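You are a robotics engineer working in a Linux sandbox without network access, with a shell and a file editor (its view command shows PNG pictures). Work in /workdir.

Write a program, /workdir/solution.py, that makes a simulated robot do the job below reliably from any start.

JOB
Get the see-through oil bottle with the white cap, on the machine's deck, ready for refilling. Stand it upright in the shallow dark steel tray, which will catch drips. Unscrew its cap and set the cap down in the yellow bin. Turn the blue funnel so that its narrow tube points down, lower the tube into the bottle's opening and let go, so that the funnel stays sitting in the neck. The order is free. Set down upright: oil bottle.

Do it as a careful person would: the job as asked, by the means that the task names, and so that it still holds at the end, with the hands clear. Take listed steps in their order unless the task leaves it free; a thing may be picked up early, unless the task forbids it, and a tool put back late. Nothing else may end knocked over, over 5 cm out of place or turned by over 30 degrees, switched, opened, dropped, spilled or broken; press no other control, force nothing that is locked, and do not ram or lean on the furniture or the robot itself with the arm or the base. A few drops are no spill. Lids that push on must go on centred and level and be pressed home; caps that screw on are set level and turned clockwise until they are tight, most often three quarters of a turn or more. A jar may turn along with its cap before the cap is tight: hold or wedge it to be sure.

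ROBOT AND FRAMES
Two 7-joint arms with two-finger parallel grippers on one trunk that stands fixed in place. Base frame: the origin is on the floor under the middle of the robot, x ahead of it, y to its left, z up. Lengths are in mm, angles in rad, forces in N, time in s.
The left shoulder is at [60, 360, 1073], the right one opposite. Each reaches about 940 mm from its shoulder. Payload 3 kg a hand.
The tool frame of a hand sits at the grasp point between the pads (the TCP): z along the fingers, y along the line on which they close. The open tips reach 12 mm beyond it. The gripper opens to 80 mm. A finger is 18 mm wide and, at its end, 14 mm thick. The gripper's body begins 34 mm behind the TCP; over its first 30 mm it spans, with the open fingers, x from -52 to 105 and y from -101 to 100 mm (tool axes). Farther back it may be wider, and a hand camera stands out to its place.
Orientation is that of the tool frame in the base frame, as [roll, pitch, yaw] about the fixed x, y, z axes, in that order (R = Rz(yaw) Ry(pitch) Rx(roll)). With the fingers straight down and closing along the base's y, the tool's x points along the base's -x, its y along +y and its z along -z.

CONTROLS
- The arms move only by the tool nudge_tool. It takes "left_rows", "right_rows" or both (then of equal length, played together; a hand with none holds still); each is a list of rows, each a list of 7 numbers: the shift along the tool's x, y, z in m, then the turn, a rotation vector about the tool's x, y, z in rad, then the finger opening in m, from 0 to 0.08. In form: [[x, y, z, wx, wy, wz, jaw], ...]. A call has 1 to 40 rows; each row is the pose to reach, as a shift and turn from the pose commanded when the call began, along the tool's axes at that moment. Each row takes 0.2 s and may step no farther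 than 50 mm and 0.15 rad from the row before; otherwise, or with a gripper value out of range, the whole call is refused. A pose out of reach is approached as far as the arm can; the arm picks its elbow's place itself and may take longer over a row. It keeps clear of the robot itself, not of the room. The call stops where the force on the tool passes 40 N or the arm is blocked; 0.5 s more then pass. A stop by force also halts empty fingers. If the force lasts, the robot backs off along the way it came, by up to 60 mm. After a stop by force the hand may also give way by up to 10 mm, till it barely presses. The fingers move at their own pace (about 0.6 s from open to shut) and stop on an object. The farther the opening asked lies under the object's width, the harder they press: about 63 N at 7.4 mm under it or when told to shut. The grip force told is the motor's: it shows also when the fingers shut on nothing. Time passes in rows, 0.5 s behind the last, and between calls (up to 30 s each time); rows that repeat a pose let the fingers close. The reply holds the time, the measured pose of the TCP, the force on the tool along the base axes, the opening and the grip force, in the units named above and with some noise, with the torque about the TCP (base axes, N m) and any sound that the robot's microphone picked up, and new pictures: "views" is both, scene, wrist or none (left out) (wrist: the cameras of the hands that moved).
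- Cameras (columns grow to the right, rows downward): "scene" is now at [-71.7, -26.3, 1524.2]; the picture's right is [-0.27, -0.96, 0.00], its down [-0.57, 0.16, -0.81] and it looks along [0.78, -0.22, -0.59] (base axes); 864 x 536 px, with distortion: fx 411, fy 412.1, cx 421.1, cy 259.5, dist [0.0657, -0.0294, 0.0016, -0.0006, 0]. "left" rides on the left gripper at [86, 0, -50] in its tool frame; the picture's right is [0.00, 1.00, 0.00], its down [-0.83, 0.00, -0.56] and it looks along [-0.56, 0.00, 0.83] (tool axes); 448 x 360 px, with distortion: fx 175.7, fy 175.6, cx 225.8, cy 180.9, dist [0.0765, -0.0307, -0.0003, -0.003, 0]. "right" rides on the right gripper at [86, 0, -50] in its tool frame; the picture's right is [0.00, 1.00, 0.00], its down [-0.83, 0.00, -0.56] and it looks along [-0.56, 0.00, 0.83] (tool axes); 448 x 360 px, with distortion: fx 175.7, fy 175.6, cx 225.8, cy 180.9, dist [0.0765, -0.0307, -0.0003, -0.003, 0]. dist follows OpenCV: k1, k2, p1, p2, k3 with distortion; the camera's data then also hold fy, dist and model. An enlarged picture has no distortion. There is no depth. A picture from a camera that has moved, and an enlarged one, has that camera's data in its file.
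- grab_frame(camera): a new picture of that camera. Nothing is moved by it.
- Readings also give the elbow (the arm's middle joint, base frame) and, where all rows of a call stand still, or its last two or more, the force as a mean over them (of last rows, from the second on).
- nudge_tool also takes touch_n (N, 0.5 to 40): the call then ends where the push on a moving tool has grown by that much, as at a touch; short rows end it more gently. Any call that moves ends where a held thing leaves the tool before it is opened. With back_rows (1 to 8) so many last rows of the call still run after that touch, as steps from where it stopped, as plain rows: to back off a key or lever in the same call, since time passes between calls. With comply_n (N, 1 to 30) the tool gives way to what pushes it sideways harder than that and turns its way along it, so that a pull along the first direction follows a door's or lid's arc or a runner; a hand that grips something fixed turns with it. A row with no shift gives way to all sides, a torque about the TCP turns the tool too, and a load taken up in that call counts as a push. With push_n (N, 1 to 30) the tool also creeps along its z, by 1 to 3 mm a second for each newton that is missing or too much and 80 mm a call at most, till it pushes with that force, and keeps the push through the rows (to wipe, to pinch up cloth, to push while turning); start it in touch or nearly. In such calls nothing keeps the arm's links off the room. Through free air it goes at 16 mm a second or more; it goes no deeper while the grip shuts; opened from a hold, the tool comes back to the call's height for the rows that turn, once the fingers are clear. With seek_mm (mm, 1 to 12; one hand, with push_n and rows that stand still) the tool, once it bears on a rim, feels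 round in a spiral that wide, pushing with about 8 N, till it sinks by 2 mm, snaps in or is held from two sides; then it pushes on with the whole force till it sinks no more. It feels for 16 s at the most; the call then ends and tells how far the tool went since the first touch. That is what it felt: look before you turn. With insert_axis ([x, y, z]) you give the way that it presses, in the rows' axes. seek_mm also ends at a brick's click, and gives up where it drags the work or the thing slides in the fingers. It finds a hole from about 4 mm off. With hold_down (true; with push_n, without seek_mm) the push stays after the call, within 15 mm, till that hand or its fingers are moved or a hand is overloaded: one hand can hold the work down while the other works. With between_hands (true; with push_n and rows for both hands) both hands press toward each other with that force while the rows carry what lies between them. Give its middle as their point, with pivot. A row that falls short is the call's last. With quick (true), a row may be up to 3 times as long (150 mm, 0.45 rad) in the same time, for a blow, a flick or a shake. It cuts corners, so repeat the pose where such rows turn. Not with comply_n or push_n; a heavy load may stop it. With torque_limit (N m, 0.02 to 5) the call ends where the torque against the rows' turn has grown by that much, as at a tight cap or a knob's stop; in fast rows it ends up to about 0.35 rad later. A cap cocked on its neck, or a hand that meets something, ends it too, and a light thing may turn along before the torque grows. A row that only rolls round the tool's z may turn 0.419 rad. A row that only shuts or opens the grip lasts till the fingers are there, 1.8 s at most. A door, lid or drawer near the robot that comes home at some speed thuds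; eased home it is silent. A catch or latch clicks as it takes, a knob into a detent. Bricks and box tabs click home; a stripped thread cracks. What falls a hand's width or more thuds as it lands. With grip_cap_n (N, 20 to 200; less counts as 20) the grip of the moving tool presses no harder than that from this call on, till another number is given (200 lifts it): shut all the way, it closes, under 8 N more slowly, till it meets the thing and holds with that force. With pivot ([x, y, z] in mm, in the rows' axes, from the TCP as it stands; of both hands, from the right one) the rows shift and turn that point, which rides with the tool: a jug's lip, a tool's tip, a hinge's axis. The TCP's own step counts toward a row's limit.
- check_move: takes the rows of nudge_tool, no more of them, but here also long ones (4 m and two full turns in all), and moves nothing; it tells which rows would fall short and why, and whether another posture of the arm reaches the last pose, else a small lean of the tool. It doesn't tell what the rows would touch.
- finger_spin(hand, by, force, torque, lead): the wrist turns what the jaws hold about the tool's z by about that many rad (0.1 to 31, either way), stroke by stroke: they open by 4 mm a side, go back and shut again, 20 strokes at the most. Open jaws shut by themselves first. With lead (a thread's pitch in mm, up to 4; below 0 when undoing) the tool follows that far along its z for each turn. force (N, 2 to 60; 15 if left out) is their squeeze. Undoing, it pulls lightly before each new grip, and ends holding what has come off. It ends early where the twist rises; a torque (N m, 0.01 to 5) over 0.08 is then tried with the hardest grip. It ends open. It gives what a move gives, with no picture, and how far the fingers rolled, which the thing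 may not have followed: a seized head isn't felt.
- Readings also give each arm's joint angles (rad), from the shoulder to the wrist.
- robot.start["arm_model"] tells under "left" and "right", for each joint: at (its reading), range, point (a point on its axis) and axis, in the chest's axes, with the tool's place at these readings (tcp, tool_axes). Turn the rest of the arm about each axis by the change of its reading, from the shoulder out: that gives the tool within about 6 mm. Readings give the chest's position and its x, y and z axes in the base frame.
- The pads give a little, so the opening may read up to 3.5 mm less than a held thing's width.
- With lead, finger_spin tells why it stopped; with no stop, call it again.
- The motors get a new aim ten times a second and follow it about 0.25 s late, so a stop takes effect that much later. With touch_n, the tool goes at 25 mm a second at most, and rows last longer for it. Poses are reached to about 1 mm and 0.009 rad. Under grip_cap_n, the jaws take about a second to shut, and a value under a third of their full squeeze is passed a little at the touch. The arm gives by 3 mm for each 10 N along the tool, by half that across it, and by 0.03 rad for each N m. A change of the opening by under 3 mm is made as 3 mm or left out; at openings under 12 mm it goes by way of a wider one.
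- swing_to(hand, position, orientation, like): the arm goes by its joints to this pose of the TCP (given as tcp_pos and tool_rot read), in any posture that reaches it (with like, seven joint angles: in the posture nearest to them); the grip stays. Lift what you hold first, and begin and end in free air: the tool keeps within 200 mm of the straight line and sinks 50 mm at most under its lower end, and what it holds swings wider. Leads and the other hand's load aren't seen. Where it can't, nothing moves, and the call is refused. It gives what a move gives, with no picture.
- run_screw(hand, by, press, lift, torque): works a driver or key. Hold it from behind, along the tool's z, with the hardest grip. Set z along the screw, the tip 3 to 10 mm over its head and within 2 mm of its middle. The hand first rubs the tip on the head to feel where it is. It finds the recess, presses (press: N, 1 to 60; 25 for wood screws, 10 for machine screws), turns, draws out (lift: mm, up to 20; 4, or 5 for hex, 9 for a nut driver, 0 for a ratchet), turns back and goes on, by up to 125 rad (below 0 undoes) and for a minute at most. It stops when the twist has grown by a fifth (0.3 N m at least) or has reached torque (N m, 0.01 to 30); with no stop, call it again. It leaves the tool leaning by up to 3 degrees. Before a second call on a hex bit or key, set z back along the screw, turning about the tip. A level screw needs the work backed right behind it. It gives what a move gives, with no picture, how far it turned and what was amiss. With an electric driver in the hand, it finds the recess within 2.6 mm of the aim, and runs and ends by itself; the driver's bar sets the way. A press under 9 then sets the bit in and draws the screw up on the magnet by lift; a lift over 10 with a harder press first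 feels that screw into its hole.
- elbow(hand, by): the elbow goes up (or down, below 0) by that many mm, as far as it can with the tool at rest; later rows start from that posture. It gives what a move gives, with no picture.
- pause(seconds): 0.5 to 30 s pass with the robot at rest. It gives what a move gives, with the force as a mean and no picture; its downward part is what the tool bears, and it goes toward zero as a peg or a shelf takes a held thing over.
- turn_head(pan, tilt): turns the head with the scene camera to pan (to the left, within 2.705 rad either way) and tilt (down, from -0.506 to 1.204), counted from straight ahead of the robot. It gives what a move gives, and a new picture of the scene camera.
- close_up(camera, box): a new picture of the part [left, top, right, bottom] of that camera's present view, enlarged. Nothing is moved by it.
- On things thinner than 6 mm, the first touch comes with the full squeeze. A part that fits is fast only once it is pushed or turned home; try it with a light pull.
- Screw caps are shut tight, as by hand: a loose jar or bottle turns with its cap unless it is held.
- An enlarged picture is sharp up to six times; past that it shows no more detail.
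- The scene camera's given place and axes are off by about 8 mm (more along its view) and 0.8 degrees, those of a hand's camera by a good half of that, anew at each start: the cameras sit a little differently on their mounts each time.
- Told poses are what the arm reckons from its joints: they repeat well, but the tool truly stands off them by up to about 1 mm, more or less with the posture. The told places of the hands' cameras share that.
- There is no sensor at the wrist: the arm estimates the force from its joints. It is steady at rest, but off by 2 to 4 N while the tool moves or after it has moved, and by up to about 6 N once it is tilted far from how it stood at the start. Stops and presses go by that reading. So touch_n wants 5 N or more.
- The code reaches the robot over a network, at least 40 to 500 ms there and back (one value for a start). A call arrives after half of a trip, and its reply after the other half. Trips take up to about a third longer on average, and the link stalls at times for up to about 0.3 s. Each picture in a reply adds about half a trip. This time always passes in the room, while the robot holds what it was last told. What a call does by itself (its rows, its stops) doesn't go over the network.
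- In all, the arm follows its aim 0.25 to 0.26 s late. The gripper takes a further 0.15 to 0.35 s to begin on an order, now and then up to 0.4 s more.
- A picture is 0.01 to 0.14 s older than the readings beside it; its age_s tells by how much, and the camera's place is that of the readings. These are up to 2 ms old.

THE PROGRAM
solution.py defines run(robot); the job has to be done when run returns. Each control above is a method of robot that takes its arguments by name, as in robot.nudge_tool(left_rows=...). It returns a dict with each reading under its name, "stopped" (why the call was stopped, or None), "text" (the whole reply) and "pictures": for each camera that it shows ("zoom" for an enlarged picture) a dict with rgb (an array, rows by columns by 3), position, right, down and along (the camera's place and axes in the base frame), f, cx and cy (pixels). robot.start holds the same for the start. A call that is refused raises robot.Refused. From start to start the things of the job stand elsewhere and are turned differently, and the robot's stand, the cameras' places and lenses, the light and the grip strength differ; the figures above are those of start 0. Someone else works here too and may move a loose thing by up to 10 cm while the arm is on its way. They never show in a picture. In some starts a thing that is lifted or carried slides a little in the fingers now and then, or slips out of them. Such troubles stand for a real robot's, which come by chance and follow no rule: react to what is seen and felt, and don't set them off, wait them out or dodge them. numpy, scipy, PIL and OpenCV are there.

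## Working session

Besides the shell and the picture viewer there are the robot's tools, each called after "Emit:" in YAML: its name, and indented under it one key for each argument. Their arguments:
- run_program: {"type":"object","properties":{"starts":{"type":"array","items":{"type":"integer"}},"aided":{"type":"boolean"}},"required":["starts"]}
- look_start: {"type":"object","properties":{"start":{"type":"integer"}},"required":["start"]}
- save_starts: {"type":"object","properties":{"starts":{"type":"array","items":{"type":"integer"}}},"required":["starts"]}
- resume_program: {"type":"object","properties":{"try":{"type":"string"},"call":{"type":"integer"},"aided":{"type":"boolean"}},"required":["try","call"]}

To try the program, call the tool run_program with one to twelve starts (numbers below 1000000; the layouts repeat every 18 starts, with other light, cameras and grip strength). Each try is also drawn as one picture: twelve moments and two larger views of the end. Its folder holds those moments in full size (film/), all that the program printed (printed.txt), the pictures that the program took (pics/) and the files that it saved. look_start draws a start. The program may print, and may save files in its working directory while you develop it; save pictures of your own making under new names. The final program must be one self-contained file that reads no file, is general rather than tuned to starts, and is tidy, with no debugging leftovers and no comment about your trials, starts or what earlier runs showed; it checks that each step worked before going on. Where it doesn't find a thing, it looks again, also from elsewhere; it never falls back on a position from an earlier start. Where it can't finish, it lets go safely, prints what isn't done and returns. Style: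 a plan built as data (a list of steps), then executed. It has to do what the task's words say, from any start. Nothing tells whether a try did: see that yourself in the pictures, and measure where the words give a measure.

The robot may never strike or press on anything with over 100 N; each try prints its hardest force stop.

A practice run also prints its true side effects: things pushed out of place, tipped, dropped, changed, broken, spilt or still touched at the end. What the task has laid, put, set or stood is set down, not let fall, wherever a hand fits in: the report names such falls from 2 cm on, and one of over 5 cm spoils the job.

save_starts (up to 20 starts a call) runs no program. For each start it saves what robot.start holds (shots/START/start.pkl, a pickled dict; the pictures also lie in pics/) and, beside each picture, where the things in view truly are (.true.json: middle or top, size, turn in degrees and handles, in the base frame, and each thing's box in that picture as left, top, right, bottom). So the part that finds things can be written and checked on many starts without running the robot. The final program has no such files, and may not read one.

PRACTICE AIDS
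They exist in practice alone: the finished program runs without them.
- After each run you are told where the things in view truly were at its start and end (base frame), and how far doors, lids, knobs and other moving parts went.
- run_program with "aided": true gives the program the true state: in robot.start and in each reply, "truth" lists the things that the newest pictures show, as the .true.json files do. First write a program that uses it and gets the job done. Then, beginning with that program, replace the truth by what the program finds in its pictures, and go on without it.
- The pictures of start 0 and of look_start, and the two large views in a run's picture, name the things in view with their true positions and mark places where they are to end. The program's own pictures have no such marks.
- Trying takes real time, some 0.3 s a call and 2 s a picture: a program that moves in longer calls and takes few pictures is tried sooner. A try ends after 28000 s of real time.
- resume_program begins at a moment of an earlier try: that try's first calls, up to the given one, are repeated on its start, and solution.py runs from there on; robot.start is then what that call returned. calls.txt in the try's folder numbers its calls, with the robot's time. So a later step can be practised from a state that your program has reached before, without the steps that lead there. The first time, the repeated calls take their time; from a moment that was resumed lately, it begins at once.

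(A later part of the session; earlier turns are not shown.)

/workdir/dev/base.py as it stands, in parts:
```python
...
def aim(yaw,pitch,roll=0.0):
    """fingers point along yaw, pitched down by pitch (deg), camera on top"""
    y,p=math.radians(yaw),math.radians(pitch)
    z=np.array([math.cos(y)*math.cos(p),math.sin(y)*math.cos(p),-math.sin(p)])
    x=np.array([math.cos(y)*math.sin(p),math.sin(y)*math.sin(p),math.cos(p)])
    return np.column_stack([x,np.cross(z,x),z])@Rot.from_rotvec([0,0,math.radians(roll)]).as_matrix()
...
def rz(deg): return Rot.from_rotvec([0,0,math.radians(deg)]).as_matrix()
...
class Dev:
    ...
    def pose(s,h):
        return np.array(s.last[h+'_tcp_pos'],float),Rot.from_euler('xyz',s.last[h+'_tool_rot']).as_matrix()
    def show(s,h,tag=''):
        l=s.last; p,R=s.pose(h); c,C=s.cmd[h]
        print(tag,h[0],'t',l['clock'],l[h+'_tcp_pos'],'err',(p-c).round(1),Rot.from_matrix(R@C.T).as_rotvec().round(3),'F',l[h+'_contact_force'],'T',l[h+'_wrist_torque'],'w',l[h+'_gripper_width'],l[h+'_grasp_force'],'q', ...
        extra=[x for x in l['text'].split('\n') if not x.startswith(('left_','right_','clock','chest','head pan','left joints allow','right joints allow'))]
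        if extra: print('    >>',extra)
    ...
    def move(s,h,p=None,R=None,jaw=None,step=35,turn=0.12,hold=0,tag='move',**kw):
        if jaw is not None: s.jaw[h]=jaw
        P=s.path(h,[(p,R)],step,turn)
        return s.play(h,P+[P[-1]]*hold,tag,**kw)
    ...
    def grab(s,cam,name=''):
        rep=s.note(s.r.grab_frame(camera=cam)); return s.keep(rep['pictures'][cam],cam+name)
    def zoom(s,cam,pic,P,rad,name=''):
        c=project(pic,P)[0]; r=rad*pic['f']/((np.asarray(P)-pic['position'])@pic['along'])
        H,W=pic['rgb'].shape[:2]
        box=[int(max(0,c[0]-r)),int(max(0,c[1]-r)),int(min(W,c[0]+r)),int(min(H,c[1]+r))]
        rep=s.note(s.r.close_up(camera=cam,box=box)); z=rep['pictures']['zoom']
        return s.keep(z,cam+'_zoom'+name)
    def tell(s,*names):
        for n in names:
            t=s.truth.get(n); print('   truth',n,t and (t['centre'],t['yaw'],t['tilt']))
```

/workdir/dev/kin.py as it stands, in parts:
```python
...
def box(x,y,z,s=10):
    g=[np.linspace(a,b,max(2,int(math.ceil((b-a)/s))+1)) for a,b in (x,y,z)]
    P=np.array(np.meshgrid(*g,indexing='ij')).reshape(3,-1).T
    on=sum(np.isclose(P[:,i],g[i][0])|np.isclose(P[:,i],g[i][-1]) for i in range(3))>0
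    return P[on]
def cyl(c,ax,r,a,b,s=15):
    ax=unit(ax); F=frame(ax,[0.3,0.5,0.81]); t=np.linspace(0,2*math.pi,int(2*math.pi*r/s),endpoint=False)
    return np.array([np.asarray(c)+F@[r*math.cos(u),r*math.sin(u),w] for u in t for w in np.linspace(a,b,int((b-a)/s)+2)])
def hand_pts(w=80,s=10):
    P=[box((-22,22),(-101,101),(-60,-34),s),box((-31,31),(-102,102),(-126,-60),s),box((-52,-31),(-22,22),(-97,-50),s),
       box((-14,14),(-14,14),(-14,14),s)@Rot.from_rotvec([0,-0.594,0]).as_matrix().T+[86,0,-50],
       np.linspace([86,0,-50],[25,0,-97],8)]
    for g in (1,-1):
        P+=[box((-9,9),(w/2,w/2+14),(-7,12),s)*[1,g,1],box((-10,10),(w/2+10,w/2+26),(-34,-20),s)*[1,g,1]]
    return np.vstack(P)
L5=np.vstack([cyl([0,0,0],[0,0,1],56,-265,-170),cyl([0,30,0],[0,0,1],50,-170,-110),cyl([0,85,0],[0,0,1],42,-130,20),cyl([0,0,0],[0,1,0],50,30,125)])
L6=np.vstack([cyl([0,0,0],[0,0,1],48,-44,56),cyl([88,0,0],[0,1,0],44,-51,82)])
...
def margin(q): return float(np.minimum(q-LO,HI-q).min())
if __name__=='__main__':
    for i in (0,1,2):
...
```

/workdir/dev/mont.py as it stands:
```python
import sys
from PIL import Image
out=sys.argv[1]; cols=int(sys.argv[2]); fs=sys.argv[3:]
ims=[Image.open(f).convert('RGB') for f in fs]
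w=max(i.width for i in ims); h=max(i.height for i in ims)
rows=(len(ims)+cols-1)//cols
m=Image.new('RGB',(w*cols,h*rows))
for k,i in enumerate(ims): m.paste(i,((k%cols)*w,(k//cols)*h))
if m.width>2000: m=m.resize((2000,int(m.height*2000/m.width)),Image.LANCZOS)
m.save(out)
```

Emit:
resume_program:
  try: "runs/004_start0"
  call: 24
  aided: true

```text
start 0: the program ran to its end; ended at 101 s after 46 calls; force stops 0; side effects: oil bottle is still touched; oil bottle/cap is still touched; picture: runs/006_start0/film.png
truly, at the start (base frame, mm): lube oil bottle middle [868.0, -199.0, 959.0], turned -148.0 degrees; purge tray middle [890.0, 150.0, 880.0], turned 0.0 degrees; yellow regrind bin middle [863.0, -490.0, 910.0], turned -123.0 degrees; funnel middle [860.0, -70.0, 922.0], turned -90.0 degrees; oil bottle top [868.0, -199.0, 864.0], turned -148.0 degrees; lube oil bottle cap middle [868.0, -199.0, 1053.0], turned -148.0 degrees
truly, at the end (base frame, mm): lube oil bottle middle [844.0, 52.0, 972.0], turned -123.0 degrees; purge tray middle [890.0, 150.0, 880.0], turned 0.0 degrees; yellow regrind bin middle [863.0, -490.0, 910.0], turned -123.0 degrees; funnel middle [860.0, -70.0, 922.0], turned -90.0 degrees; oil bottle top [846.0, 50.0, 877.0], turned -123.0 degrees; lube oil bottle cap middle [843.0, 53.0, 1092.0], turned 149.0 degrees; work gloves middle [868.0, 448.0, 873.0], turned -85.0 degrees
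0.83]
open r t 79.6 [841.8, 52.4, 1063.6] err [-0.6 -0.3  0.2] [ 0.01   0.013 -0.005] F [0.9, 1.5, 0.7] T [0.02, 0.13, -0.02] w 46.5 0.1 q [0.1, 1.04, 0.66, 0.88, -0.0, 0.74, -0.82]
back r t 82.0 [841.2, 53.4, 1063.8] err [-0.4 -0.4  0.4] [0.011 0.012 0.001] F [-0.2, 1.3, 1.5] T [0.09, 0.16, -0.08] w 46.5 0.0 q [0.61, 0.86, -0.18, 1.08, -0.24, 0.48, 0.55]
shut r t 83.7 [841.2, 53.2, 1063.5] err [-0.4 -0.6  0.1] [0.011 0.012 0.   ] F [-1.4, 1.1, 0.5] T [0.1, -0.14, -0.09] w 32.4 63.5 q [0.61, 0.86, -0.18, 1.08, -0.24, 0.48, 0.55]
turn r t 86.0 [841.1, 52.1, 1064.2] err [-1.3 -0.6  0.8] [-0.007  0.009 -0.004] F [1.9, 2.0, 2.1] T [-0.54, 0.0, -0.01] w 32.4 62.9 q [0.11, 1.03, 0.65, 0.88, -0.01, 0.74, -0.81]
pull r t 87.1 [841.5, 52.5, 1065.4] err [-0.9 -0.2 -1. ] [-0.008  0.007 -0.006] F [0.6, 1.1, -3.0] T [-0.53, -0.25, -0.04] w 32.4 62.9 q [0.11, 1.03, 0.65, 0.87, -0.01, 0.75, -0.81]
   truth lube oil bottle ([844.0, 53.0, 973.0], -123.0, 1)
   truth lube oil bottle cap ([843.0, 54.0, 1070.0], 94.0, 1)
relax r t 88.2 [841.7, 52.6, 1063.9] err [-0.7 -0.1  0.5] [-0.005  0.008 -0.006] F [0.1, 1.5, 1.2] T [-0.5, -0.11, 0.03] w 32.4 63.3 q [0.11, 1.04, 0.65, 0.87, -0.01, 0.74, -0.81]
open r t 89.5 [841.9, 52.4, 1063.8] err [-0.5 -0.3  0.4] [0.008 0.012 0.001] F [0.2, 2.9, 0.0] T [-0.13, 0.04, 0.0] w 46.5 0.0 q [0.1, 1.04, 0.66, 0.87, -0.0, 0.75, -0.82]
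back r t 91.9 [840.7, 53.1, 1063.4] err [-0.9 -0.7 -0. ] [ 0.013  0.008 -0.   ] F [-0.1, 2.3, 0.0] T [0.07, -0.09, -0.13] w 46.5 0.1 q [0.62, 0.86, -0.19, 1.09, -0.24, 0.47, 0.55]
shut r t 93.7 [840.9, 53.2, 1063.2] err [-0.7 -0.6 -0.2] [0.011 0.007 0.   ] F [0.1, 2.8, 0.4] T [0.02, -0.09, -0.08] w 32.7 63.3 q [0.62, 0.86, -0.19, 1.09, -0.24, 0.47, 0.55]
turn r t 96.1 [841.4, 52.9, 1063.9] err [-1.   0.2  0.5] [0.012 0.012 0.002] F [-1.7, 3.6, 3.0] T [-0.04, -0.24, -0.12] w 32.7 62.7 q [0.1, 1.04, 0.66, 0.88, 0.0, 0.74, -0.83]
pull r t 97.2 [841.5, 52.7, 1065.7] err [-0.9 -0.  -0.7] [0.01  0.013 0.   ] F [-1.6, 3.4, 1.5] T [-0.07, -0.17, -0.11] w 32.7 63.1 q [0.1, 1.04, 0.66, 0.87, 0.0, 0.75, -0.82]
   truth lube oil bottle ([844.0, 52.0, 972.0], -123.0, 2)
   truth lube oil bottle cap ([842.0, 53.0, 1071.0], 149.0, 1)
pull r t 100.1 [842.1, 51.8, 1086.5] err [-0.3 -0.9  0.1] [0.012 0.012 0.   ] F [-0.1, 2.5, 0.1] T [-0.16, 0.11, -0.15] w 32.7 63.0 q [0.12, 1.03, 0.66, 0.83, -0.0, 0.79, -0.81]
   truth lube oil bottle ([844.0, 52.0, 972.0], -123.0, 2)
   truth lube oil bottle cap ([843.0, 53.0, 1092.0], 149.0, 1)
```

```bash
cd /workdir; cut -c1-170 runs/006_start0/printed.txt
```

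```text
back r t 39.5 [842.1, 53.4, 1064.1] err [ 0.5 -0.4  0.7] [0.005 0.004 0.009] F [-0.4, 3.7, -0.7] T [-0.27, 0.01, -0.13] w 45.3 0.1 q [0.61, 0.86, -0.17, 1.08, -0.26, 0.48
shut r t 41.4 [841.6, 53.5, 1064.1] err [-0.  -0.3  0.7] [0.004 0.002 0.001] F [0.3, 1.6, -1.2] T [0.1, -0.14, -0.14] w 32.4 63.4 q [0.61, 0.86, -0.18, 1.08, -0.26, 0.48,
turn 13 r t 42.5 [841.8, 52.9, 1064.1] err [ 0.2 -0.8  0.7] [ 0.006  0.003 -0.018] F [-0.8, 1.7, 1.6] T [0.14, -0.1, -0.89] w 32.4 62.6 q [0.59, 0.86, -0.15, 1.09, -0.25,
turn 16 r t 43.6 [841.9, 53.2, 1064.1] err [ 0.3 -0.4  0.7] [ 0.004  0.003 -0.022] F [-0.6, 4.2, 2.4] T [-0.1, 0.01, -1.05] w 32.4 62.8 q [0.56, 0.85, -0.11, 1.1, -0.24, 
turn 20 r t 44.7 [841.7, 53.3, 1064.2] err [ 0.  -0.2  0.8] [ 0.002  0.001 -0.018] F [3.1, 3.4, 2.5] T [-0.04, 0.07, -0.97] w 32.4 62.4 q [0.51, 0.84, -0.04, 1.12, -0.22,
turn 25 r t 45.7 [841.7, 53.0, 1064.2] err [-0.  -0.4  0.8] [ 0.002  0.001 -0.015] F [1.6, 2.2, 3.6] T [-0.08, 0.1, -0.63] w 32.4 62.5 q [0.45, 0.84, 0.05, 1.13, -0.19, 0
turn 30 r t 46.8 [841.7, 53.0, 1064.4] err [-0.1 -0.3  1. ] [ 0.003  0.004 -0.002] F [0.1, 3.2, 4.0] T [-0.02, -0.01, -0.53] w 32.4 62.8 q [0.37, 0.85, 0.17, 1.13, -0.16,
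turn 35 r t 47.9 [841.7, 53.1, 1064.5] err [-0.1 -0.1  1.1] [ 0.002  0.003 -0.001] F [0.4, 3.3, 3.3] T [0.06, -0.04, -0.43] w 32.4 63.1 q [0.31, 0.86, 0.26, 1.13, -0.13, 
turn r t 50.2 [841.7, 52.7, 1064.9] err [-0.7 -0.   1.5] [0.    0.004 0.004] F [1.0, 0.8, 2.6] T [-0.08, 0.14, -0.02] w 32.4 63.0 q [0.1, 1.04, 0.67, 0.87, -0.02, 0.75, -
pull r t 51.4 [841.6, 52.8, 1064.9] err [-0.8  0.1 -1.5] [0.001 0.005 0.005] F [1.7, 1.6, -1.9] T [0.02, 0.07, 0.08] w 32.4 63.3 q [0.1, 1.04, 0.67, 0.87, -0.02, 0.75, -0
   truth lube oil bottle ([843.0, 54.0, 963.0], -126.0, 0)
   truth lube oil bottle cap ([842.0, 54.0, 1058.0], -71.0, 0)
pull r t 53.4 [842.7, 53.3, 1068.3] err [  0.3   0.6 -18.1] [-0.004  0.005  0.004] F [0.1, 3.0, -3.8] T [-0.11, -0.01, -0.03] w 32.4 62.9 q [0.11, 1.05, 0.66, 0.85, -0.03
    >> ["stopped in row 5 (right hand): the force on the tool changed by as much as was asked; the commanded pose now lies on the row's line, as far along as the tool got
   RESYNC stopped in row 5 (right hand): the force on the tool changed by as much as was asked; the commanded pose now lies on the row's line, as far along as the tool go
relax r t 54.3 [841.9, 52.3, 1066.0] err [-0.5 -0.4  2.6] [ 0.002 -0.     0.004] F [0.2, 2.2, 4.2] T [-0.17, 0.39, 0.13] w 32.4 62.6 q [0.1, 1.04, 0.67, 0.88, -0.02, 0.74
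open r t 55.7 [841.9, 51.7, 1063.3] err [-0.5 -1.  -0.1] [ 0.003 -0.002  0.005] F [-0.8, 2.9, 1.3] T [-0.1, 0.05, -0.04] w 46.5 0.0 q [0.1, 1.04, 0.67, 0.89, -0.02, 0.73,
back r t 58.1 [841.6, 53.1, 1063.7] err [-0.  -0.7  0.3] [ 0.008 -0.005  0.002] F [-0.7, 1.2, 0.2] T [0.04, -0.06, -0.13] w 46.5 0.0 q [0.62, 0.86, -0.2, 1.09, -0.25, 0.4
shut r t 60.1 [841.1, 53.2, 1063.6] err [-0.5 -0.6  0.2] [ 0.003 -0.003  0.001] F [-0.5, 1.2, 0.6] T [0.14, -0.01, -0.03] w 32.4 62.5 q [0.62, 0.86, -0.2, 1.09, -0.25, 0.
turn r t 62.4 [841.3, 52.3, 1064.0] err [-1.1 -0.4  0.6] [-0.002 -0.002  0.002] F [0.5, 2.2, 2.4] T [-0.37, 0.15, 0.01] w 32.4 62.7 q [0.1, 1.03, 0.66, 0.89, -0.02, 0.73,
pull r t 63.5 [841.2, 52.6, 1065.4] err [-1.2 -0.1 -1. ] [ 0.001  0.004 -0.001] F [-0.3, 4.0, -0.6] T [-0.19, 0.32, -0.01] w 32.4 63.4 q [0.1, 1.03, 0.67, 0.89, -0.01, 0.
   truth lube oil bottle ([844.0, 53.0, 967.0], -126.0, 1)
   truth lube oil bottle cap ([842.0, 54.0, 1063.0], -15.0, 1)
pull r t 65.3 [842.1, 52.7, 1068.1] err [ -0.3  -0.  -18.3] [ 0.003  0.003 -0.002] F [0.1, 2.0, -3.3] T [-0.06, 0.06, 0.04] w 32.4 63.2 q [0.1, 1.04, 0.66, 0.88, -0.02, 0
    >> ["stopped in row 5 (right hand): the force on the tool changed by as much as was asked; the commanded pose now lies on the row's line, as far along as the tool got
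   RESYNC stopped in row 5 (right hand): the force on the tool changed by as much as was asked; the commanded pose now lies on the row's line, as far along as the tool go
relax r t 66.2 [842.0, 52.0, 1065.4] err [-0.4 -0.7  2. ] [ 0.006 -0.    -0.   ] F [-1.6, 3.7, 3.2] T [-0.17, 0.25, 0.09] w 32.4 63.0 q [0.1, 1.03, 0.67, 0.89, -0.01, 0.7
open r t 67.7 [842.0, 52.2, 1063.4] err [-0.4 -0.5 -0. ] [ 0.005 -0.009 -0.001] F [-0.9, 1.1, 1.6] T [0.05, 0.06, 0.09] w 46.5 0.0 q [0.09, 1.03, 0.67, 0.91, -0.01, 0.71,
back r t 70.0 [841.7, 53.0, 1064.2] err [ 0.1 -0.8  0.8] [ 0.004 -0.008  0.001] F [0.0, 2.0, -0.5] T [0.01, -0.16, -0.16] w 46.5 0.1 q [0.63, 0.86, -0.21, 1.09, -0.24, 0.
shut r t 72.0 [841.8, 53.3, 1063.6] err [ 0.2 -0.5  0.2] [-0.001 -0.009  0.005] F [-0.2, 1.4, 0.5] T [-0.02, 0.04, -0.1] w 32.4 63.1 q [0.63, 0.86, -0.21, 1.09, -0.25, 0.
turn r t 74.4 [842.3, 52.5, 1063.9] err [-0.1 -0.2  0.5] [-0.007 -0.013  0.005] F [-1.8, 3.0, 2.3] T [-0.42, -0.16, -0.07] w 32.4 63.0 q [0.1, 1.03, 0.66, 0.89, -0.02, 0.
pull r t 75.5 [842.4, 52.6, 1065.1] err [-0.  -0.1 -1.3] [-0.009 -0.014  0.005] F [-1.4, 2.6, -0.8] T [-0.32, -0.17, -0.11] w 32.4 62.6 q [0.11, 1.03, 0.66, 0.89, -0.02, 
   truth lube oil bottle ([844.0, 52.0, 970.0], -123.0, 1)
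   truth lube oil bottle cap ([843.0, 53.0, 1066.0], 40.0, 1)
pull r t 77.2 [842.8, 52.3, 1067.3] err [  0.4  -0.4 -19.1] [-0.006 -0.018  0.003] F [0.6, 1.9, -1.9] T [-0.39, -0.2, -0.01] w 32.4 63.6 q [0.11, 1.03, 0.66, 0.88, -0.02,
    >> ["stopped in row 4 (right hand): the force on the tool changed by as much as was asked; the commanded pose now lies on the row's line, as far along as the tool got
   RESYNC stopped in row 4 (right hand): the force on the tool changed by as much as was asked; the commanded pose now lies on the row's line, as far along as the tool go
relax r t 78.1 [842.4, 51.7, 1065.2] err [-0.  -1.   1.8] [ 0.002 -0.011 -0.005] F [2.7, 1.2, -0.4] T [-0.23, -0.49, -0.11] w 32.4 62.3 q [0.1, 1.03, 0.66, 0.9, -0.01, 0.
open r t 79.6 [841.8, 52.4, 1063.6] err [-0.6 -0.3  0.2] [ 0.01   0.013 -0.005] F [0.9, 1.5, 0.7] T [0.02, 0.13, -0.02] w 46.5 0.1 q [0.1, 1.04, 0.66, 0.88, -0.0, 0.74, -
back r t 82.0 [841.2, 53.4, 1063.8] err [-0.4 -0.4  0.4] [0.011 0.012 0.001] F [-0.2, 1.3, 1.5] T [0.09, 0.16, -0.08] w 46.5 0.0 q [0.61, 0.86, -0.18, 1.08, -0.24, 0.48, 
shut r t 83.7 [841.2, 53.2, 1063.5] err [-0.4 -0.6  0.1] [0.011 0.012 0.   ] F [-1.4, 1.1, 0.5] T [0.1, -0.14, -0.09] w 32.4 63.5 q [0.61, 0.86, -0.18, 1.08, -0.24, 0.48,
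turn r t 86.0 [841.1, 52.1, 1064.2] err [-1.3 -0.6  0.8] [-0.007  0.009 -0.004] F [1.9, 2.0, 2.1] T [-0.54, 0.0, -0.01] w 32.4 62.9 q [0.11, 1.03, 0.65, 0.88, -0.01, 0.74
pull r t 87.1 [841.5, 52.5, 1065.4] err [-0.9 -0.2 -1. ] [-0.008  0.007 -0.006] F [0.6, 1.1, -3.0] T [-0.53, -0.25, -0.04] w 32.4 62.9 q [0.11, 1.03, 0.65, 0.87, -0.01, 0
   truth lube oil bottle ([844.0, 53.0, 973.0], -123.0, 1)
   truth lube oil bottle cap ([843.0, 54.0, 1070.0], 94.0, 1)
relax r t 88.2 [841.7, 52.6, 1063.9] err [-0.7 -0.1  0.5] [-0.005  0.008 -0.006] F [0.1, 1.5, 1.2] T [-0.5, -0.11, 0.03] w 32.4 63.3 q [0.11, 1.04, 0.65, 0.87, -0.01, 0.7
open r t 89.5 [841.9, 52.4, 1063.8] err [-0.5 -0.3  0.4] [0.008 0.012 0.001] F [0.2, 2.9, 0.0] T [-0.13, 0.04, 0.0] w 46.5 0.0 q [0.1, 1.04, 0.66, 0.87, -0.0, 0.75, -0.82
back r t 91.9 [840.7, 53.1, 1063.4] err [-0.9 -0.7 -0. ] [ 0.013  0.008 -0.   ] F [-0.1, 2.3, 0.0] T [0.07, -0.09, -0.13] w 46.5 0.1 q [0.62, 0.86, -0.19, 1.09, -0.24, 0.
shut r t 93.7 [840.9, 53.2, 1063.2] err [-0.7 -0.6 -0.2] [0.011 0.007 0.   ] F [0.1, 2.8, 0.4] T [0.02, -0.09, -0.08] w 32.7 63.3 q [0.62, 0.86, -0.19, 1.09, -0.24, 0.47,
turn r t 96.1 [841.4, 52.9, 1063.9] err [-1.   0.2  0.5] [0.012 0.012 0.002] F [-1.7, 3.6, 3.0] T [-0.04, -0.24, -0.12] w 32.7 62.7 q [0.1, 1.04, 0.66, 0.88, 0.0, 0.74, -
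pull r t 97.2 [841.5, 52.7, 1065.7] err [-0.9 -0.  -0.7] [0.01  0.013 0.   ] F [-1.6, 3.4, 1.5] T [-0.07, -0.17, -0.11] w 32.7 63.1 q [0.1, 1.04, 0.66, 0.87, 0.0, 0.75, -
   truth lube oil bottle ([844.0, 52.0, 972.0], -123.0, 2)
   truth lube oil bottle cap ([842.0, 53.0, 1071.0], 149.0, 1)
pull r t 100.1 [842.1, 51.8, 1086.5] err [-0.3 -0.9  0.1] [0.012 0.012 0.   ] F [-0.1, 2.5, 0.1] T [-0.16, 0.11, -0.15] w 32.7 63.0 q [0.12, 1.03, 0.66, 0.83, -0.0, 0.79,
   truth lube oil bottle ([844.0, 52.0, 972.0], -123.0, 2)
   truth lube oil bottle cap ([843.0, 53.0, 1092.0], 149.0, 1)
```

```bash
cd /workdir; tail -5 runs/006_start0/calls.txt; python3 dev/mont.py pics/m.png 2 runs/006_start0/v0[12]*.png; cat > dev/e5.py <<'EOF'
B,C,F,TR,BIN='lube oil bottle','lube oil bottle cap','funnel','purge tray','yellow regrind bin'
def run(robot):
    d=Dev(robot)
    d.show('left')
    d.move('right',d.cmd['right'][0]+[0,0,25])
    d.move('right',[760,-150,1130],aim(30,45,180))
    pic=d.grab('right')
    p,R=d.pose('right'); d.zoom('right',pic,p,40)
    pic=d.grab('left')
    d.move('left',d.cmd['left'][0]-[0,0,15],step=2,touch_n=6)
    d.move('left',jaw=80,hold=1)
    p,R=d.cmd['left']; d.move('left',p-90*R[:,2],step=15)
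    pic=d.grab('left'); d.zoom('left',pic,[843,53,1050],40)
    d.move('left',d.cmd['left'][0]+[-40,60,120],aim(-70,40))
    pic=d.grab('scene'); d.zoom('scene',pic,[843,53,1040],60); d.tell(B,C)
    d.move('right',[820,-480,1040],aim(-9,75,180))
    d.grab('right')
    d.move('right',jaw=60,hold=3)
    pic=d.grab('scene'); d.tell(B,C)
EOF
cat dev/base.py dev/e5.py > solution.py
```

```text
66 97.3 s grab_frame
67 100.1 s nudge_tool
68 100.3 s grab_frame
69 100.6 s grab_frame
70 100.8 s grab_frame
```

View /workdir/pics/m.png

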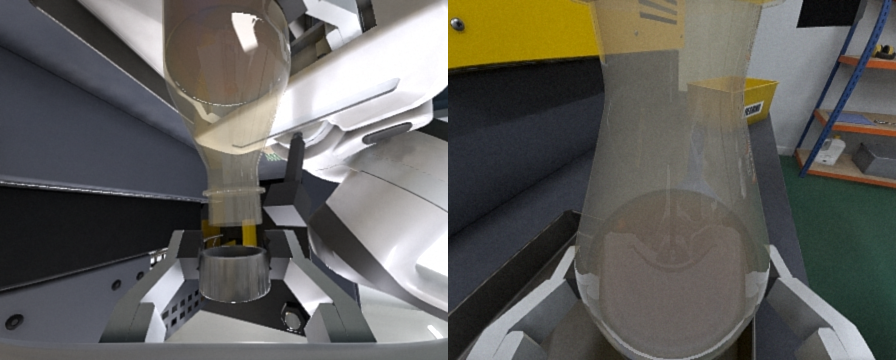

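Emit:
resume_program:
  try: "runs/006_start0"
  call: 70
  aided: true

```text
start 0: the program ran to its end; ended at 121 s after 17 calls; force stops 0; side effects: none; picture: runs/007_start0/film.png
truly, at the start (base frame, mm): lube oil bottle middle [868.0, -199.0, 959.0], turned -148.0 degrees; purge tray middle [890.0, 150.0, 880.0], turned 0.0 degrees; yellow regrind bin middle [863.0, -490.0, 910.0], turned -123.0 degrees; funnel middle [860.0, -70.0, 922.0], turned -90.0 degrees; oil bottle top [868.0, -199.0, 864.0], turned -148.0 degrees; lube oil bottle cap middle [868.0, -199.0, 1053.0], turned -148.0 degrees
truly, at the end (base frame, mm): lube oil bottle middle [847.0, 50.0, 963.0], turned -125.0 degrees; purge tray middle [890.0, 150.0, 880.0], turned 0.0 degrees; yellow regrind bin middle [863.0, -490.0, 910.0], turned -123.0 degrees; funnel middle [860.0, -70.0, 922.0], turned -90.0 degrees; oil bottle top [847.0, 50.0, 868.0], turned -125.0 degrees; lube oil bottle cap middle [940.0, -444.0, 881.0], turned -171.0 degrees; work gloves middle [868.0, 448.0, 873.0], turned -85.0 degrees
 l t 101.7 [842.5, 58.0, 962.4] err [0. 0. 0.] [0. 0. 0.] F [0.8, -1.0, -6.0] T [0.13, 0.23, 0.04] w 70.8 61.9 q [0.09, 0.96, 0.18, 1.25, 1.74, 1.01, 0.86]
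    >> ['taken']
move r t 102.8 [841.9, 51.9, 1111.6] err [0.1 0.2 0.3] [0. 0. 0.] F [-0.7, 2.5, 0.6] T [-0.11, -0.08, -0.18] w 32.7 63.5 q [0.14, 1.03, 0.65, 0.75, -0.0, 0.86, -0.79]
move r t 105.1 [759.8, -150.1, 1130.7] err [-0.2 -0.1  0.7] [-0.001 -0.001  0.003] F [-0.7, 2.4, 1.1] T [0.03, 0.07, -0.3] w 32.7 63.0 q [-0.22, 0.28, 0.56, 1.9, 0.18, 0.24, -0.43]
move l t 108.5 [842.7, 58.0, 954.5] err [0.2 0.  7.1] [ 0.002 -0.001  0.001] F [-0.9, 0.5, -2.1] T [0.16, 0.12, 0.28] w 70.8 62.9 q [0.09, 0.97, 0.19, 1.24, 1.74, 1.01, 0.85]
    >> ["stopped in row 8 (left hand): the force on the tool changed by as much as was asked; the commanded pose now lies on the row's line, as far along as the tool got"]
   RESYNC stopped in row 8 (left hand): the force on the tool changed by as much as was asked; the commanded pose now lies on the row's line, as far along as the tool got
move l t 110.2 [842.8, 58.0, 954.6] err [0.1 0.  0.1] [-0.     0.001  0.001] F [-1.1, 0.4, -2.1] T [0.06, 0.1, 0.27] w 80.1 0.0 q [0.09, 0.97, 0.19, 1.24, 1.74, 1.01, 0.86]
move l t 112.3 [811.7, 141.6, 960.2] err [-0.5 -0.9 -0.1] [-0.     0.     0.002] F [-0.7, 0.0, -0.9] T [0.27, 0.26, 0.31] w 80.1 0.0 q [-0.05, 0.82, 0.18, 1.5, 1.72, 1.13, 0.78]
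move l t 115.5 [772.1, 201.5, 1080.1] err [-0.1 -1.  -0.2] [-0.002  0.001  0.001] F [0.1, 0.1, 0.0] T [0.11, 0.15, 0.02] w 80.1 0.1 q [0.12, 0.42, -0.05, 1.64, 1.05, 0.96, 1.42]
   truth lube oil bottle ([847.0, 50.0, 963.0], -125.0, 0)
   truth lube oil bottle cap ([762.0, -149.0, 1135.0], 117.0, 2)
move r t 118.8 [820.7, -480.0, 1041.9] err [0.7 0.  1.9] [0.002 0.002 0.004] F [-0.5, 1.2, -0.1] T [0.01, 0.01, -0.05] w 32.4 60.5 q [-0.24, 0.6, 0.1, 1.36, -0.07, 0.92, 0.03]
move r t 120.9 [820.7, -479.7, 1040.8] err [0.7 0.3 0.8] [0.001 0.002 0.006] F [0.0, 0.9, 0.3] T [-0.06, 0.13, -0.1] w 60.3 0.0 q [-0.23, 0.6, 0.1, 1.37, -0.07, 0.92, 0.03]
    >> ['heard: thud']
   truth lube oil bottle ([847.0, 50.0, 963.0], -125.0, 0)
   truth lube oil bottle cap ([940.0, -444.0, 881.0], -171.0, 90)
```

```bash
cd /workdir; cut -c1-200 runs/007_start0/printed.txt; cat runs/007_start0/calls.txt | tail -20; python3 dev/mont.py pics/m.png 3 runs/007_start0/v0[1245789]*.png 
```

```text
 l t 101.7 [842.5, 58.0, 962.4] err [0. 0. 0.] [0. 0. 0.] F [0.8, -1.0, -6.0] T [0.13, 0.23, 0.04] w 70.8 61.9 q [0.09, 0.96, 0.18, 1.25, 1.74, 1.01, 0.86]
    >> ['taken']
move r t 102.8 [841.9, 51.9, 1111.6] err [0.1 0.2 0.3] [0. 0. 0.] F [-0.7, 2.5, 0.6] T [-0.11, -0.08, -0.18] w 32.7 63.5 q [0.14, 1.03, 0.65, 0.75, -0.0, 0.86, -0.79]
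move r t 105.1 [759.8, -150.1, 1130.7] err [-0.2 -0.1  0.7] [-0.001 -0.001  0.003] F [-0.7, 2.4, 1.1] T [0.03, 0.07, -0.3] w 32.7 63.0 q [-0.22, 0.28, 0.56, 1.9, 0.18, 0.24, -0.43]
move l t 108.5 [842.7, 58.0, 954.5] err [0.2 0.  7.1] [ 0.002 -0.001  0.001] F [-0.9, 0.5, -2.1] T [0.16, 0.12, 0.28] w 70.8 62.9 q [0.09, 0.97, 0.19, 1.24, 1.74, 1.01, 0.85]
    >> ["stopped in row 8 (left hand): the force on the tool changed by as much as was asked; the commanded pose now lies on the row's line, as far along as the tool got"]
   RESYNC stopped in row 8 (left hand): the force on the tool changed by as much as was asked; the commanded pose now lies on the row's line, as far along as the tool got
move l t 110.2 [842.8, 58.0, 954.6] err [0.1 0.  0.1] [-0.     0.001  0.001] F [-1.1, 0.4, -2.1] T [0.06, 0.1, 0.27] w 80.1 0.0 q [0.09, 0.97, 0.19, 1.24, 1.74, 1.01, 0.86]
move l t 112.3 [811.7, 141.6, 960.2] err [-0.5 -0.9 -0.1] [-0.     0.     0.002] F [-0.7, 0.0, -0.9] T [0.27, 0.26, 0.31] w 80.1 0.0 q [-0.05, 0.82, 0.18, 1.5, 1.72, 1.13, 0.78]
move l t 115.5 [772.1, 201.5, 1080.1] err [-0.1 -1.  -0.2] [-0.002  0.001  0.001] F [0.1, 0.1, 0.0] T [0.11, 0.15, 0.02] w 80.1 0.1 q [0.12, 0.42, -0.05, 1.64, 1.05, 0.96, 1.42]
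   truth lube oil bottle ([847.0, 50.0, 963.0], -125.0, 0)
   truth lube oil bottle cap ([762.0, -149.0, 1135.0], 117.0, 2)
move r t 118.8 [820.7, -480.0, 1041.9] err [0.7 0.  1.9] [0.002 0.002 0.004] F [-0.5, 1.2, -0.1] T [0.01, 0.01, -0.05] w 32.4 60.5 q [-0.24, 0.6, 0.1, 1.36, -0.07, 0.92, 0.03]
move r t 120.9 [820.7, -479.7, 1040.8] err [0.7 0.3 0.8] [0.001 0.002 0.006] F [0.0, 0.9, 0.3] T [-0.06, 0.13, -0.1] w 60.3 0.0 q [-0.23, 0.6, 0.1, 1.37, -0.07, 0.92, 0.03]
    >> ['heard: thud']
   truth lube oil bottle ([847.0, 50.0, 963.0], -125.0, 0)
   truth lube oil bottle cap ([940.0, -444.0, 881.0], -171.0, 90)
68 101.1 s grab_frame
69 101.4 s grab_frame
70 101.7 s grab_frame
71 102.8 s nudge_tool
72 105.1 s nudge_tool
73 105.3 s grab_frame
74 105.6 s close_up
75 105.9 s grab_frame
76 108.5 s nudge_tool
77 110.2 s nudge_tool
78 112.3 s nudge_tool
79 112.4 s grab_frame
80 112.7 s close_up
81 115.5 s nudge_tool
82 115.7 s grab_frame
83 116.0 s close_up
84 118.8 s nudge_tool
85 119.0 s grab_frame
86 120.9 s nudge_tool
87 121.1 s grab_frame
```

View /workdir/pics/m.png

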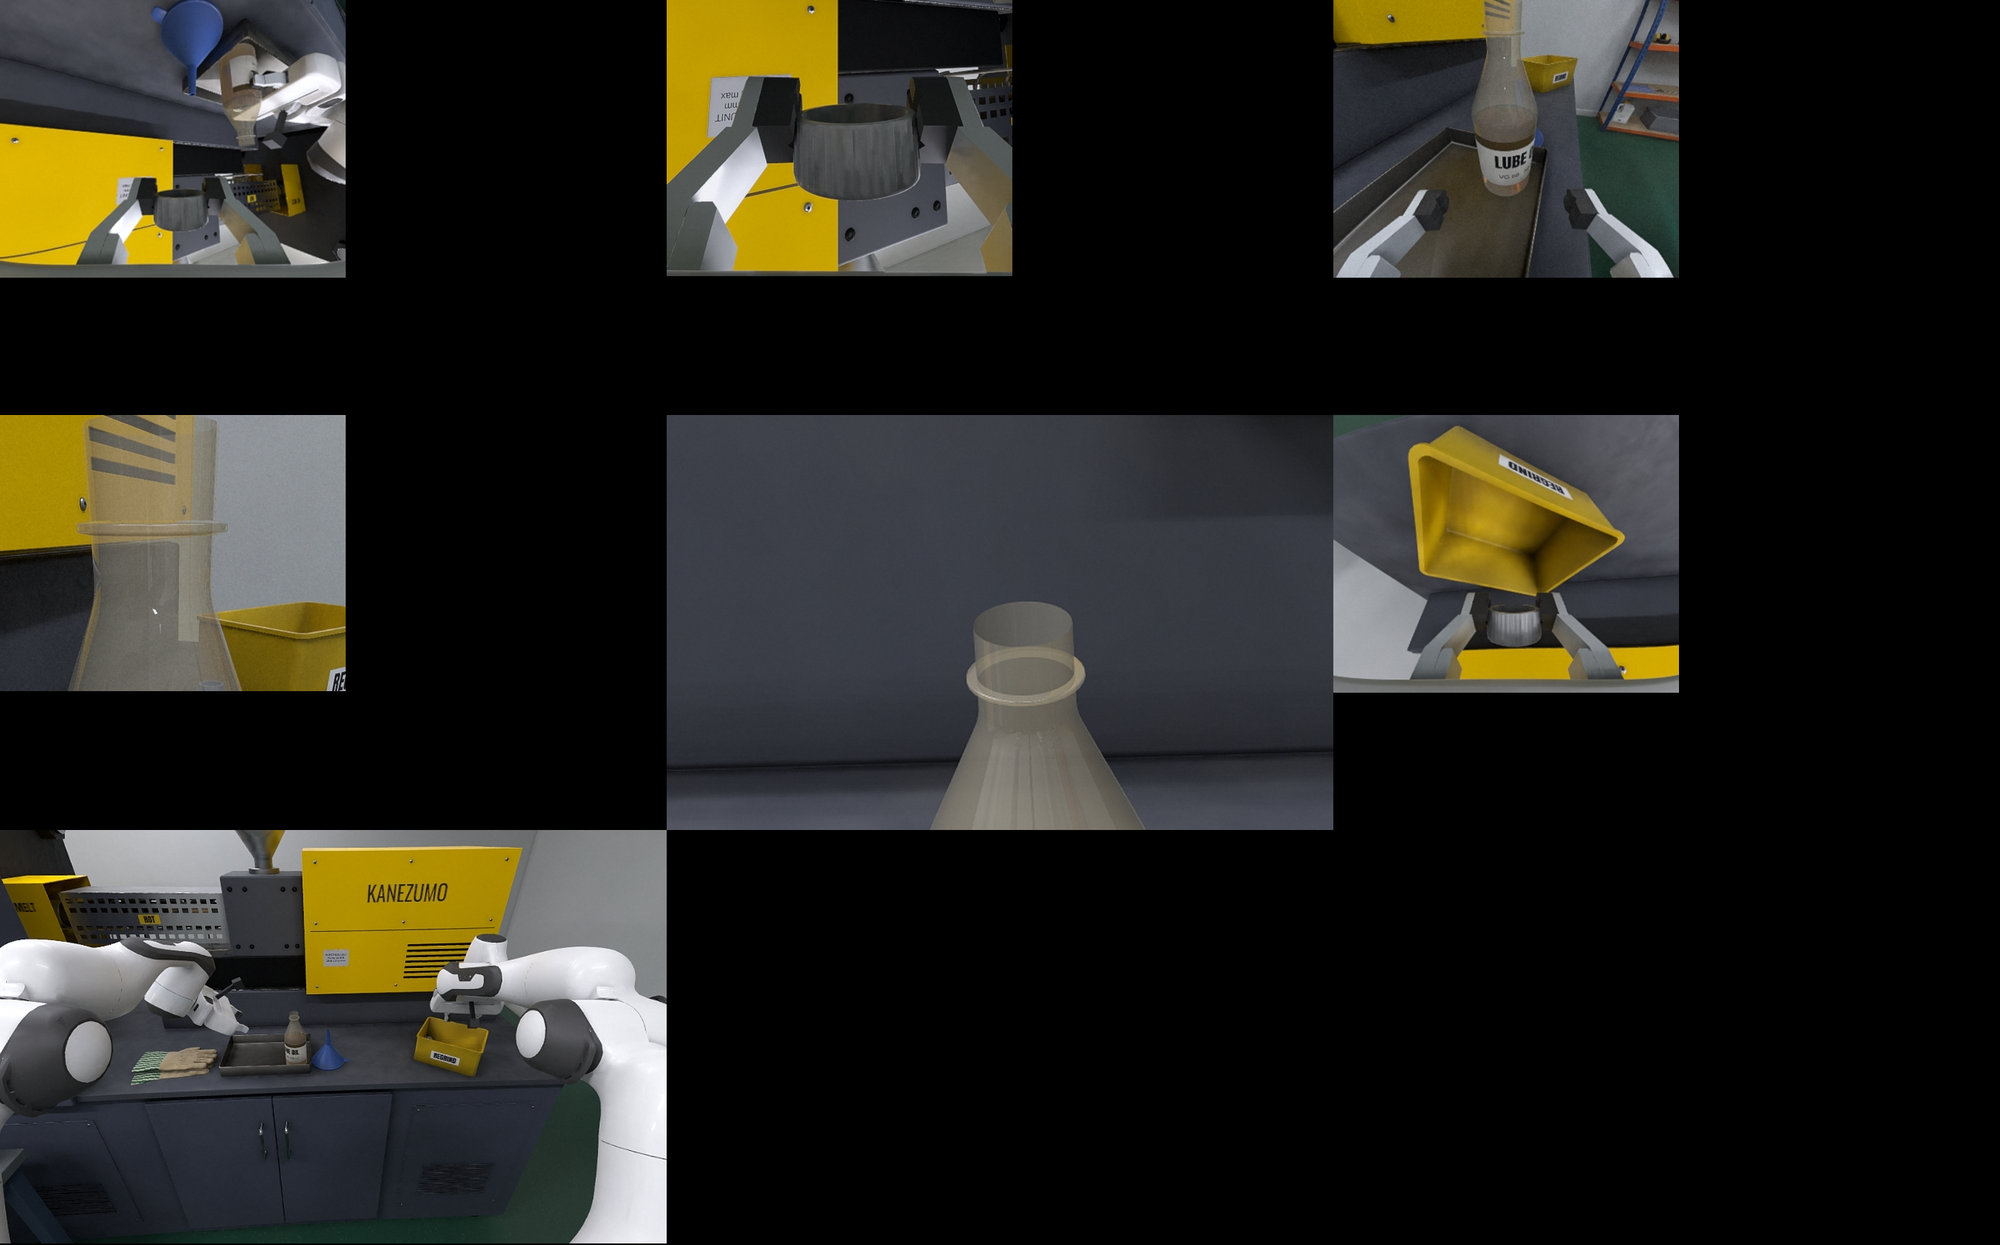

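```bash
cd /workdir; python3 - <<'EOF'
s=open('dev/kin.py').read()
a=s.index('def hand_pts'); b=s.index('L5=')
s=s[:a]+'''def hand_pts(w=80,s=10):
    P=[box((-20,20),(-90,90),(-100,-34),s),box((-16,16),(-101,101),(-104,-35),s),box((-31,31),(-31,31),(-100,-85),s),box((-52,-30),(-16,16),(-82,-47),s),
       box((-13,13),(-13,13),(-13,13),s)@Rot.from_rotvec([0,-0.594,0]).as_matrix().T+[94,0,-63],
       np.linspace([90,0,-60],[25,0,-97],8)]
    for g in (1,-1):
        P+=[box((-9,9),(w/2,w/2+14),(-7,12),s)*[1,g,1],box((-10,10),(w/2+10,w/2+26),(-34,-20),s)*[1,g,1]]
    return np.vstack(P)
'''+s[b:]
s=s[:s.index("if __name__")]+'''
import json
def truth(i):
    seen={}
    for c in ['scene','left','right']:
        for t in json.load(open(f'/workdir/shots/{i}/pics/000_{c}.true.json'))['things']: seen.setdefault(t['name'],t)
    return seen
'''
open('dev/kin.py','w').write(s)
EOF
cat > dev/k4.py <<'EOF'
from kin import *
import time
H=hand_pts(46,8); H=H[H[:,2]>-100]
u=np.array([-1,0,-1])/2**.5; c=np.array([3,0,7.])
CAP=np.vstack([cyl(c,u,17,-8,8,6)])
P=np.vstack([H,CAP]); print(len(P))
S=np.array([60,-360,1073.])
def stretch(p,R):
    F=p-207*R[:,2]-S; a=F@R[:,2]; rho=np.sqrt(np.maximum((F*F).sum(-1)-a*a,0)); return np.hypot(a,rho-88)
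for MG in (4,7):
  for i in range(18):
    t=truth(i)['yellow regrind bin']; C=np.array(t['centre'][:2]); Q=rz(t['yaw'])
    best=(1e9,); t0=time.time()
    gx,gy=np.meshgrid(np.arange(-72,73,6),np.arange(-48,49,6)); G=np.c_[gx.ravel(),gy.ravel()].astype(np.float32)
    for yaw in range(0,360,12):
      for th in (-30,-22,-14,0,14,22,30):
        for ph in (-20,-10,0,10,20,30):
            Rl=rz(yaw)@np.diag([-1.,1,-1])@Rot.from_euler('yx',[ph,th],degrees=True).as_matrix()
            R=Q@Rl
            W=np.c_[G@Q[:2,:2].T+C,np.full(len(G),910.)]
            ok=stretch(W,R)<712
            if not ok.any(): continue
            L=(P@Rl.T).astype(np.float32); L=L[L[:,2]<85]
            g=G[ok]
            e=np.maximum(np.abs(g[:,0,None]+L[:,0])-100,np.abs(g[:,1,None]+L[:,1])-80)
            top=np.where((e>-7-MG)&(e<MG),960+3,866)
            z=(top-L[:,2]).max(1); low=z+(CAP@Rl.T)[:,2].min()-863
            k=low.argmin()
            if low[k]<best[0]: best=(low[k],yaw,th,ph,g[k],z[k],math.degrees(math.atan2(R[1,0],R[0,0])))
    print(MG,i,t['centre'][:2],t['yaw'],'D %.0f'%np.hypot(*(C-S[:2])),'fall %.0f'%best[0],best[1:],'%.1fs'%(time.time()-t0))
EOF
cd dev; python3 k4.py
```

```text
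1746
4 0 [863.0, -490.0] -123.0 D 813 fall 12 (300, 30, 20, array([-48.,  12.], dtype=float32), np.float64(898.5803680419922), -13.314104815618187) 5.7s
4 1 [842.0, -487.0] -148.0 D 792 fall 12 (300, 30, 20, array([-48.,  12.], dtype=float32), np.float64(898.5803680419922), -38.31410481561819) 5.7s
4 2 [835.0, -487.0] -174.0 D 785 fall 12 (300, 30, 20, array([-48.,  12.], dtype=float32), np.float64(898.5803680419922), -64.31410481561817) 6.3s
4 3 [727.0, -504.0] -37.0 D 682 fall 12 (120, 30, 20, array([ 48., -12.], dtype=float32), np.float64(898.5803680419922), -107.31410481561821) 10.7s
4 4 [878.0, -424.0] -161.0 D 820 fall 12 (300, 30, 20, array([-48.,  12.], dtype=float32), np.float64(898.5803680419922), -51.31410481561819) 4.8s
4 5 [804.0, -458.0] 115.0 D 750 fall 12 (120, 30, 20, array([ 48., -12.], dtype=float32), np.float64(898.5803680419922), 44.685895184381785) 9.0s
4 6 [893.0, -429.0] -83.0 D 836 fall 13 (84, 30, 0, array([ 48., -42.], dtype=float32), np.float64(900.2942657470703), -179.0) 3.7s
4 7 [832.0, -497.0] 50.0 D 784 fall 12 (120, 30, 20, array([ 48., -12.], dtype=float32), np.float64(898.5803680419922), -20.31410481561821) 6.4s
4 8 [805.0, -499.0] -74.0 D 758 fall 12 (120, 30, 20, array([ 48., -12.], dtype=float32), np.float64(898.5803680419922), -144.3141048156182) 7.1s
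4 9 [744.0, -347.0] -5.0 D 684 fall 12 (120, 30, 20, array([ 48., -12.], dtype=float32), np.float64(898.5803680419922), -75.31410481561821) 9.8s
4 10 [742.0, -408.0] 124.0 D 684 fall 12 (120, 30, 20, array([ 48., -12.], dtype=float32), np.float64(898.5803680419922), 53.68589518438178) 9.1s
4 11 [760.0, -529.0] 32.0 D 720 fall 12 (120, 30, 20, array([ 48., -12.], dtype=float32), np.float64(898.5803680419922), -38.31410481561822) 7.2s
4 12 [828.0, -356.0] 97.0 D 768 fall 12 (120, 30, 20, array([ 48., -12.], dtype=float32), np.float64(898.5803680419922), 26.685895184381785) 8.0s
4 13 [941.0, -451.0] 79.0 D 886 fall 33 (276, -22, -20, array([42., 30.], dtype=float32), np.float64(919.3877143859863), 167.2358457381497) 1.3s
4 14 [919.0, -591.0] -45.0 D 890 fall 45 (180, 0, 10, array([-72., -18.], dtype=float32), np.float64(932.9895000457764), -45.000000000000014) 1.3s
4 15 [916.0, -460.0] 8.0 D 862 fall 16 (132, 30, 30, array([48.,  0.], dtype=float32), np.float64(901.1602554321289), -56.10211375198601) 2.9s
4 16 [837.0, -448.0] 54.0 D 782 fall 12 (120, 30, 20, array([ 48., -12.], dtype=float32), np.float64(898.5803680419922), -16.31410481561822) 7.7s
4 17 [803.0, -560.0] -86.0 D 769 fall 12 (120, 30, 20, array([ 48., -12.], dtype=float32), np.float64(898.5803680419922), -156.31410481561824) 8.7s
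7 0 [863.0, -490.0] -123.0 D 813 fall 18 (312, 30, 20, array([-48., -12.], dtype=float32), np.float64(904.0809288024902), -1.314104815618231) 4.0s
7 1 [842.0, -487.0] -148.0 D 792 fall 18 (312, 30, 20, array([-48., -12.], dtype=float32), np.float64(904.0809288024902), -26.314104815618236) 4.3s
7 2 [835.0, -487.0] -174.0 D 785 fall 18 (312, 30, 20, array([-48., -12.], dtype=float32), np.float64(904.0809288024902), -52.314104815618215) 4.5s
7 3 [727.0, -504.0] -37.0 D 682 fall 18 (132, 30, 20, array([48., 12.], dtype=float32), np.float64(904.0809288024902), -95.31410481561821) 8.5s
7 4 [878.0, -424.0] -161.0 D 820 fall 18 (312, 30, 20, array([-48., -12.], dtype=float32), np.float64(904.0809288024902), -39.31410481561824) 3.7s
7 5 [804.0, -458.0] 115.0 D 750 fall 18 (132, 30, 20, array([48., 12.], dtype=float32), np.float64(904.0809288024902), 56.68589518438179) 6.4s
7 6 [893.0, -429.0] -83.0 D 836 fall 23 (288, -22, 10, array([36., 18.], dtype=float32), np.float64(910.3343963623047), 28.779082717504053) 3.2s
7 7 [832.0, -497.0] 50.0 D 784 fall 18 (132, 30, 20, array([48., 12.], dtype=float32), np.float64(904.0809288024902), -8.3141048156182) 5.7s
7 8 [805.0, -499.0] -74.0 D 758 fall 18 (132, 30, 20, array([48., 12.], dtype=float32), np.float64(904.0809288024902), -132.31410481561818) 6.7s
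7 9 [744.0, -347.0] -5.0 D 684 fall 18 (132, 30, 20, array([48., 12.], dtype=float32), np.float64(904.0809288024902), -63.3141048156182) 7.6s
7 10 [742.0, -408.0] 124.0 D 684 fall 18 (132, 30, 20, array([48., 12.], dtype=float32), np.float64(904.0809288024902), 65.68589518438179) 7.2s
7 11 [760.0, -529.0] 32.0 D 720 fall 18 (132, 30, 20, array([48., 12.], dtype=float32), np.float64(904.0809288024902), -26.314104815618204) 6.7s
7 12 [828.0, -356.0] 97.0 D 768 fall 18 (132, 30, 20, array([48., 12.], dtype=float32), np.float64(904.0809288024902), 38.68589518438179) 5.2s
7 13 [941.0, -451.0] 79.0 D 886 fall 37 (276, -14, -20, array([36., 30.], dtype=float32), np.float64(922.5436363220215), 169.96794896576313) 1.0s
7 14 [919.0, -591.0] -45.0 D 890 fall 45 (180, 0, 10, array([-66., -12.], dtype=float32), np.float64(932.9895000457764), -45.000000000000014) 1.1s
7 15 [916.0, -460.0] 8.0 D 862 fall 41 (168, 0, 0, array([-66.,   0.], dtype=float32), np.float64(929.0), -3.999999999999997) 2.3s
7 16 [837.0, -448.0] 54.0 D 782 fall 18 (132, 30, 20, array([48., 12.], dtype=float32), np.float64(904.0809288024902), -4.31410481561821) 5.5s
7 17 [803.0, -560.0] -86.0 D 769 fall 18 (132, 30, 20, array([48., 12.], dtype=float32), np.float64(904.0809288024902), -144.3141048156182) 6.2s
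```

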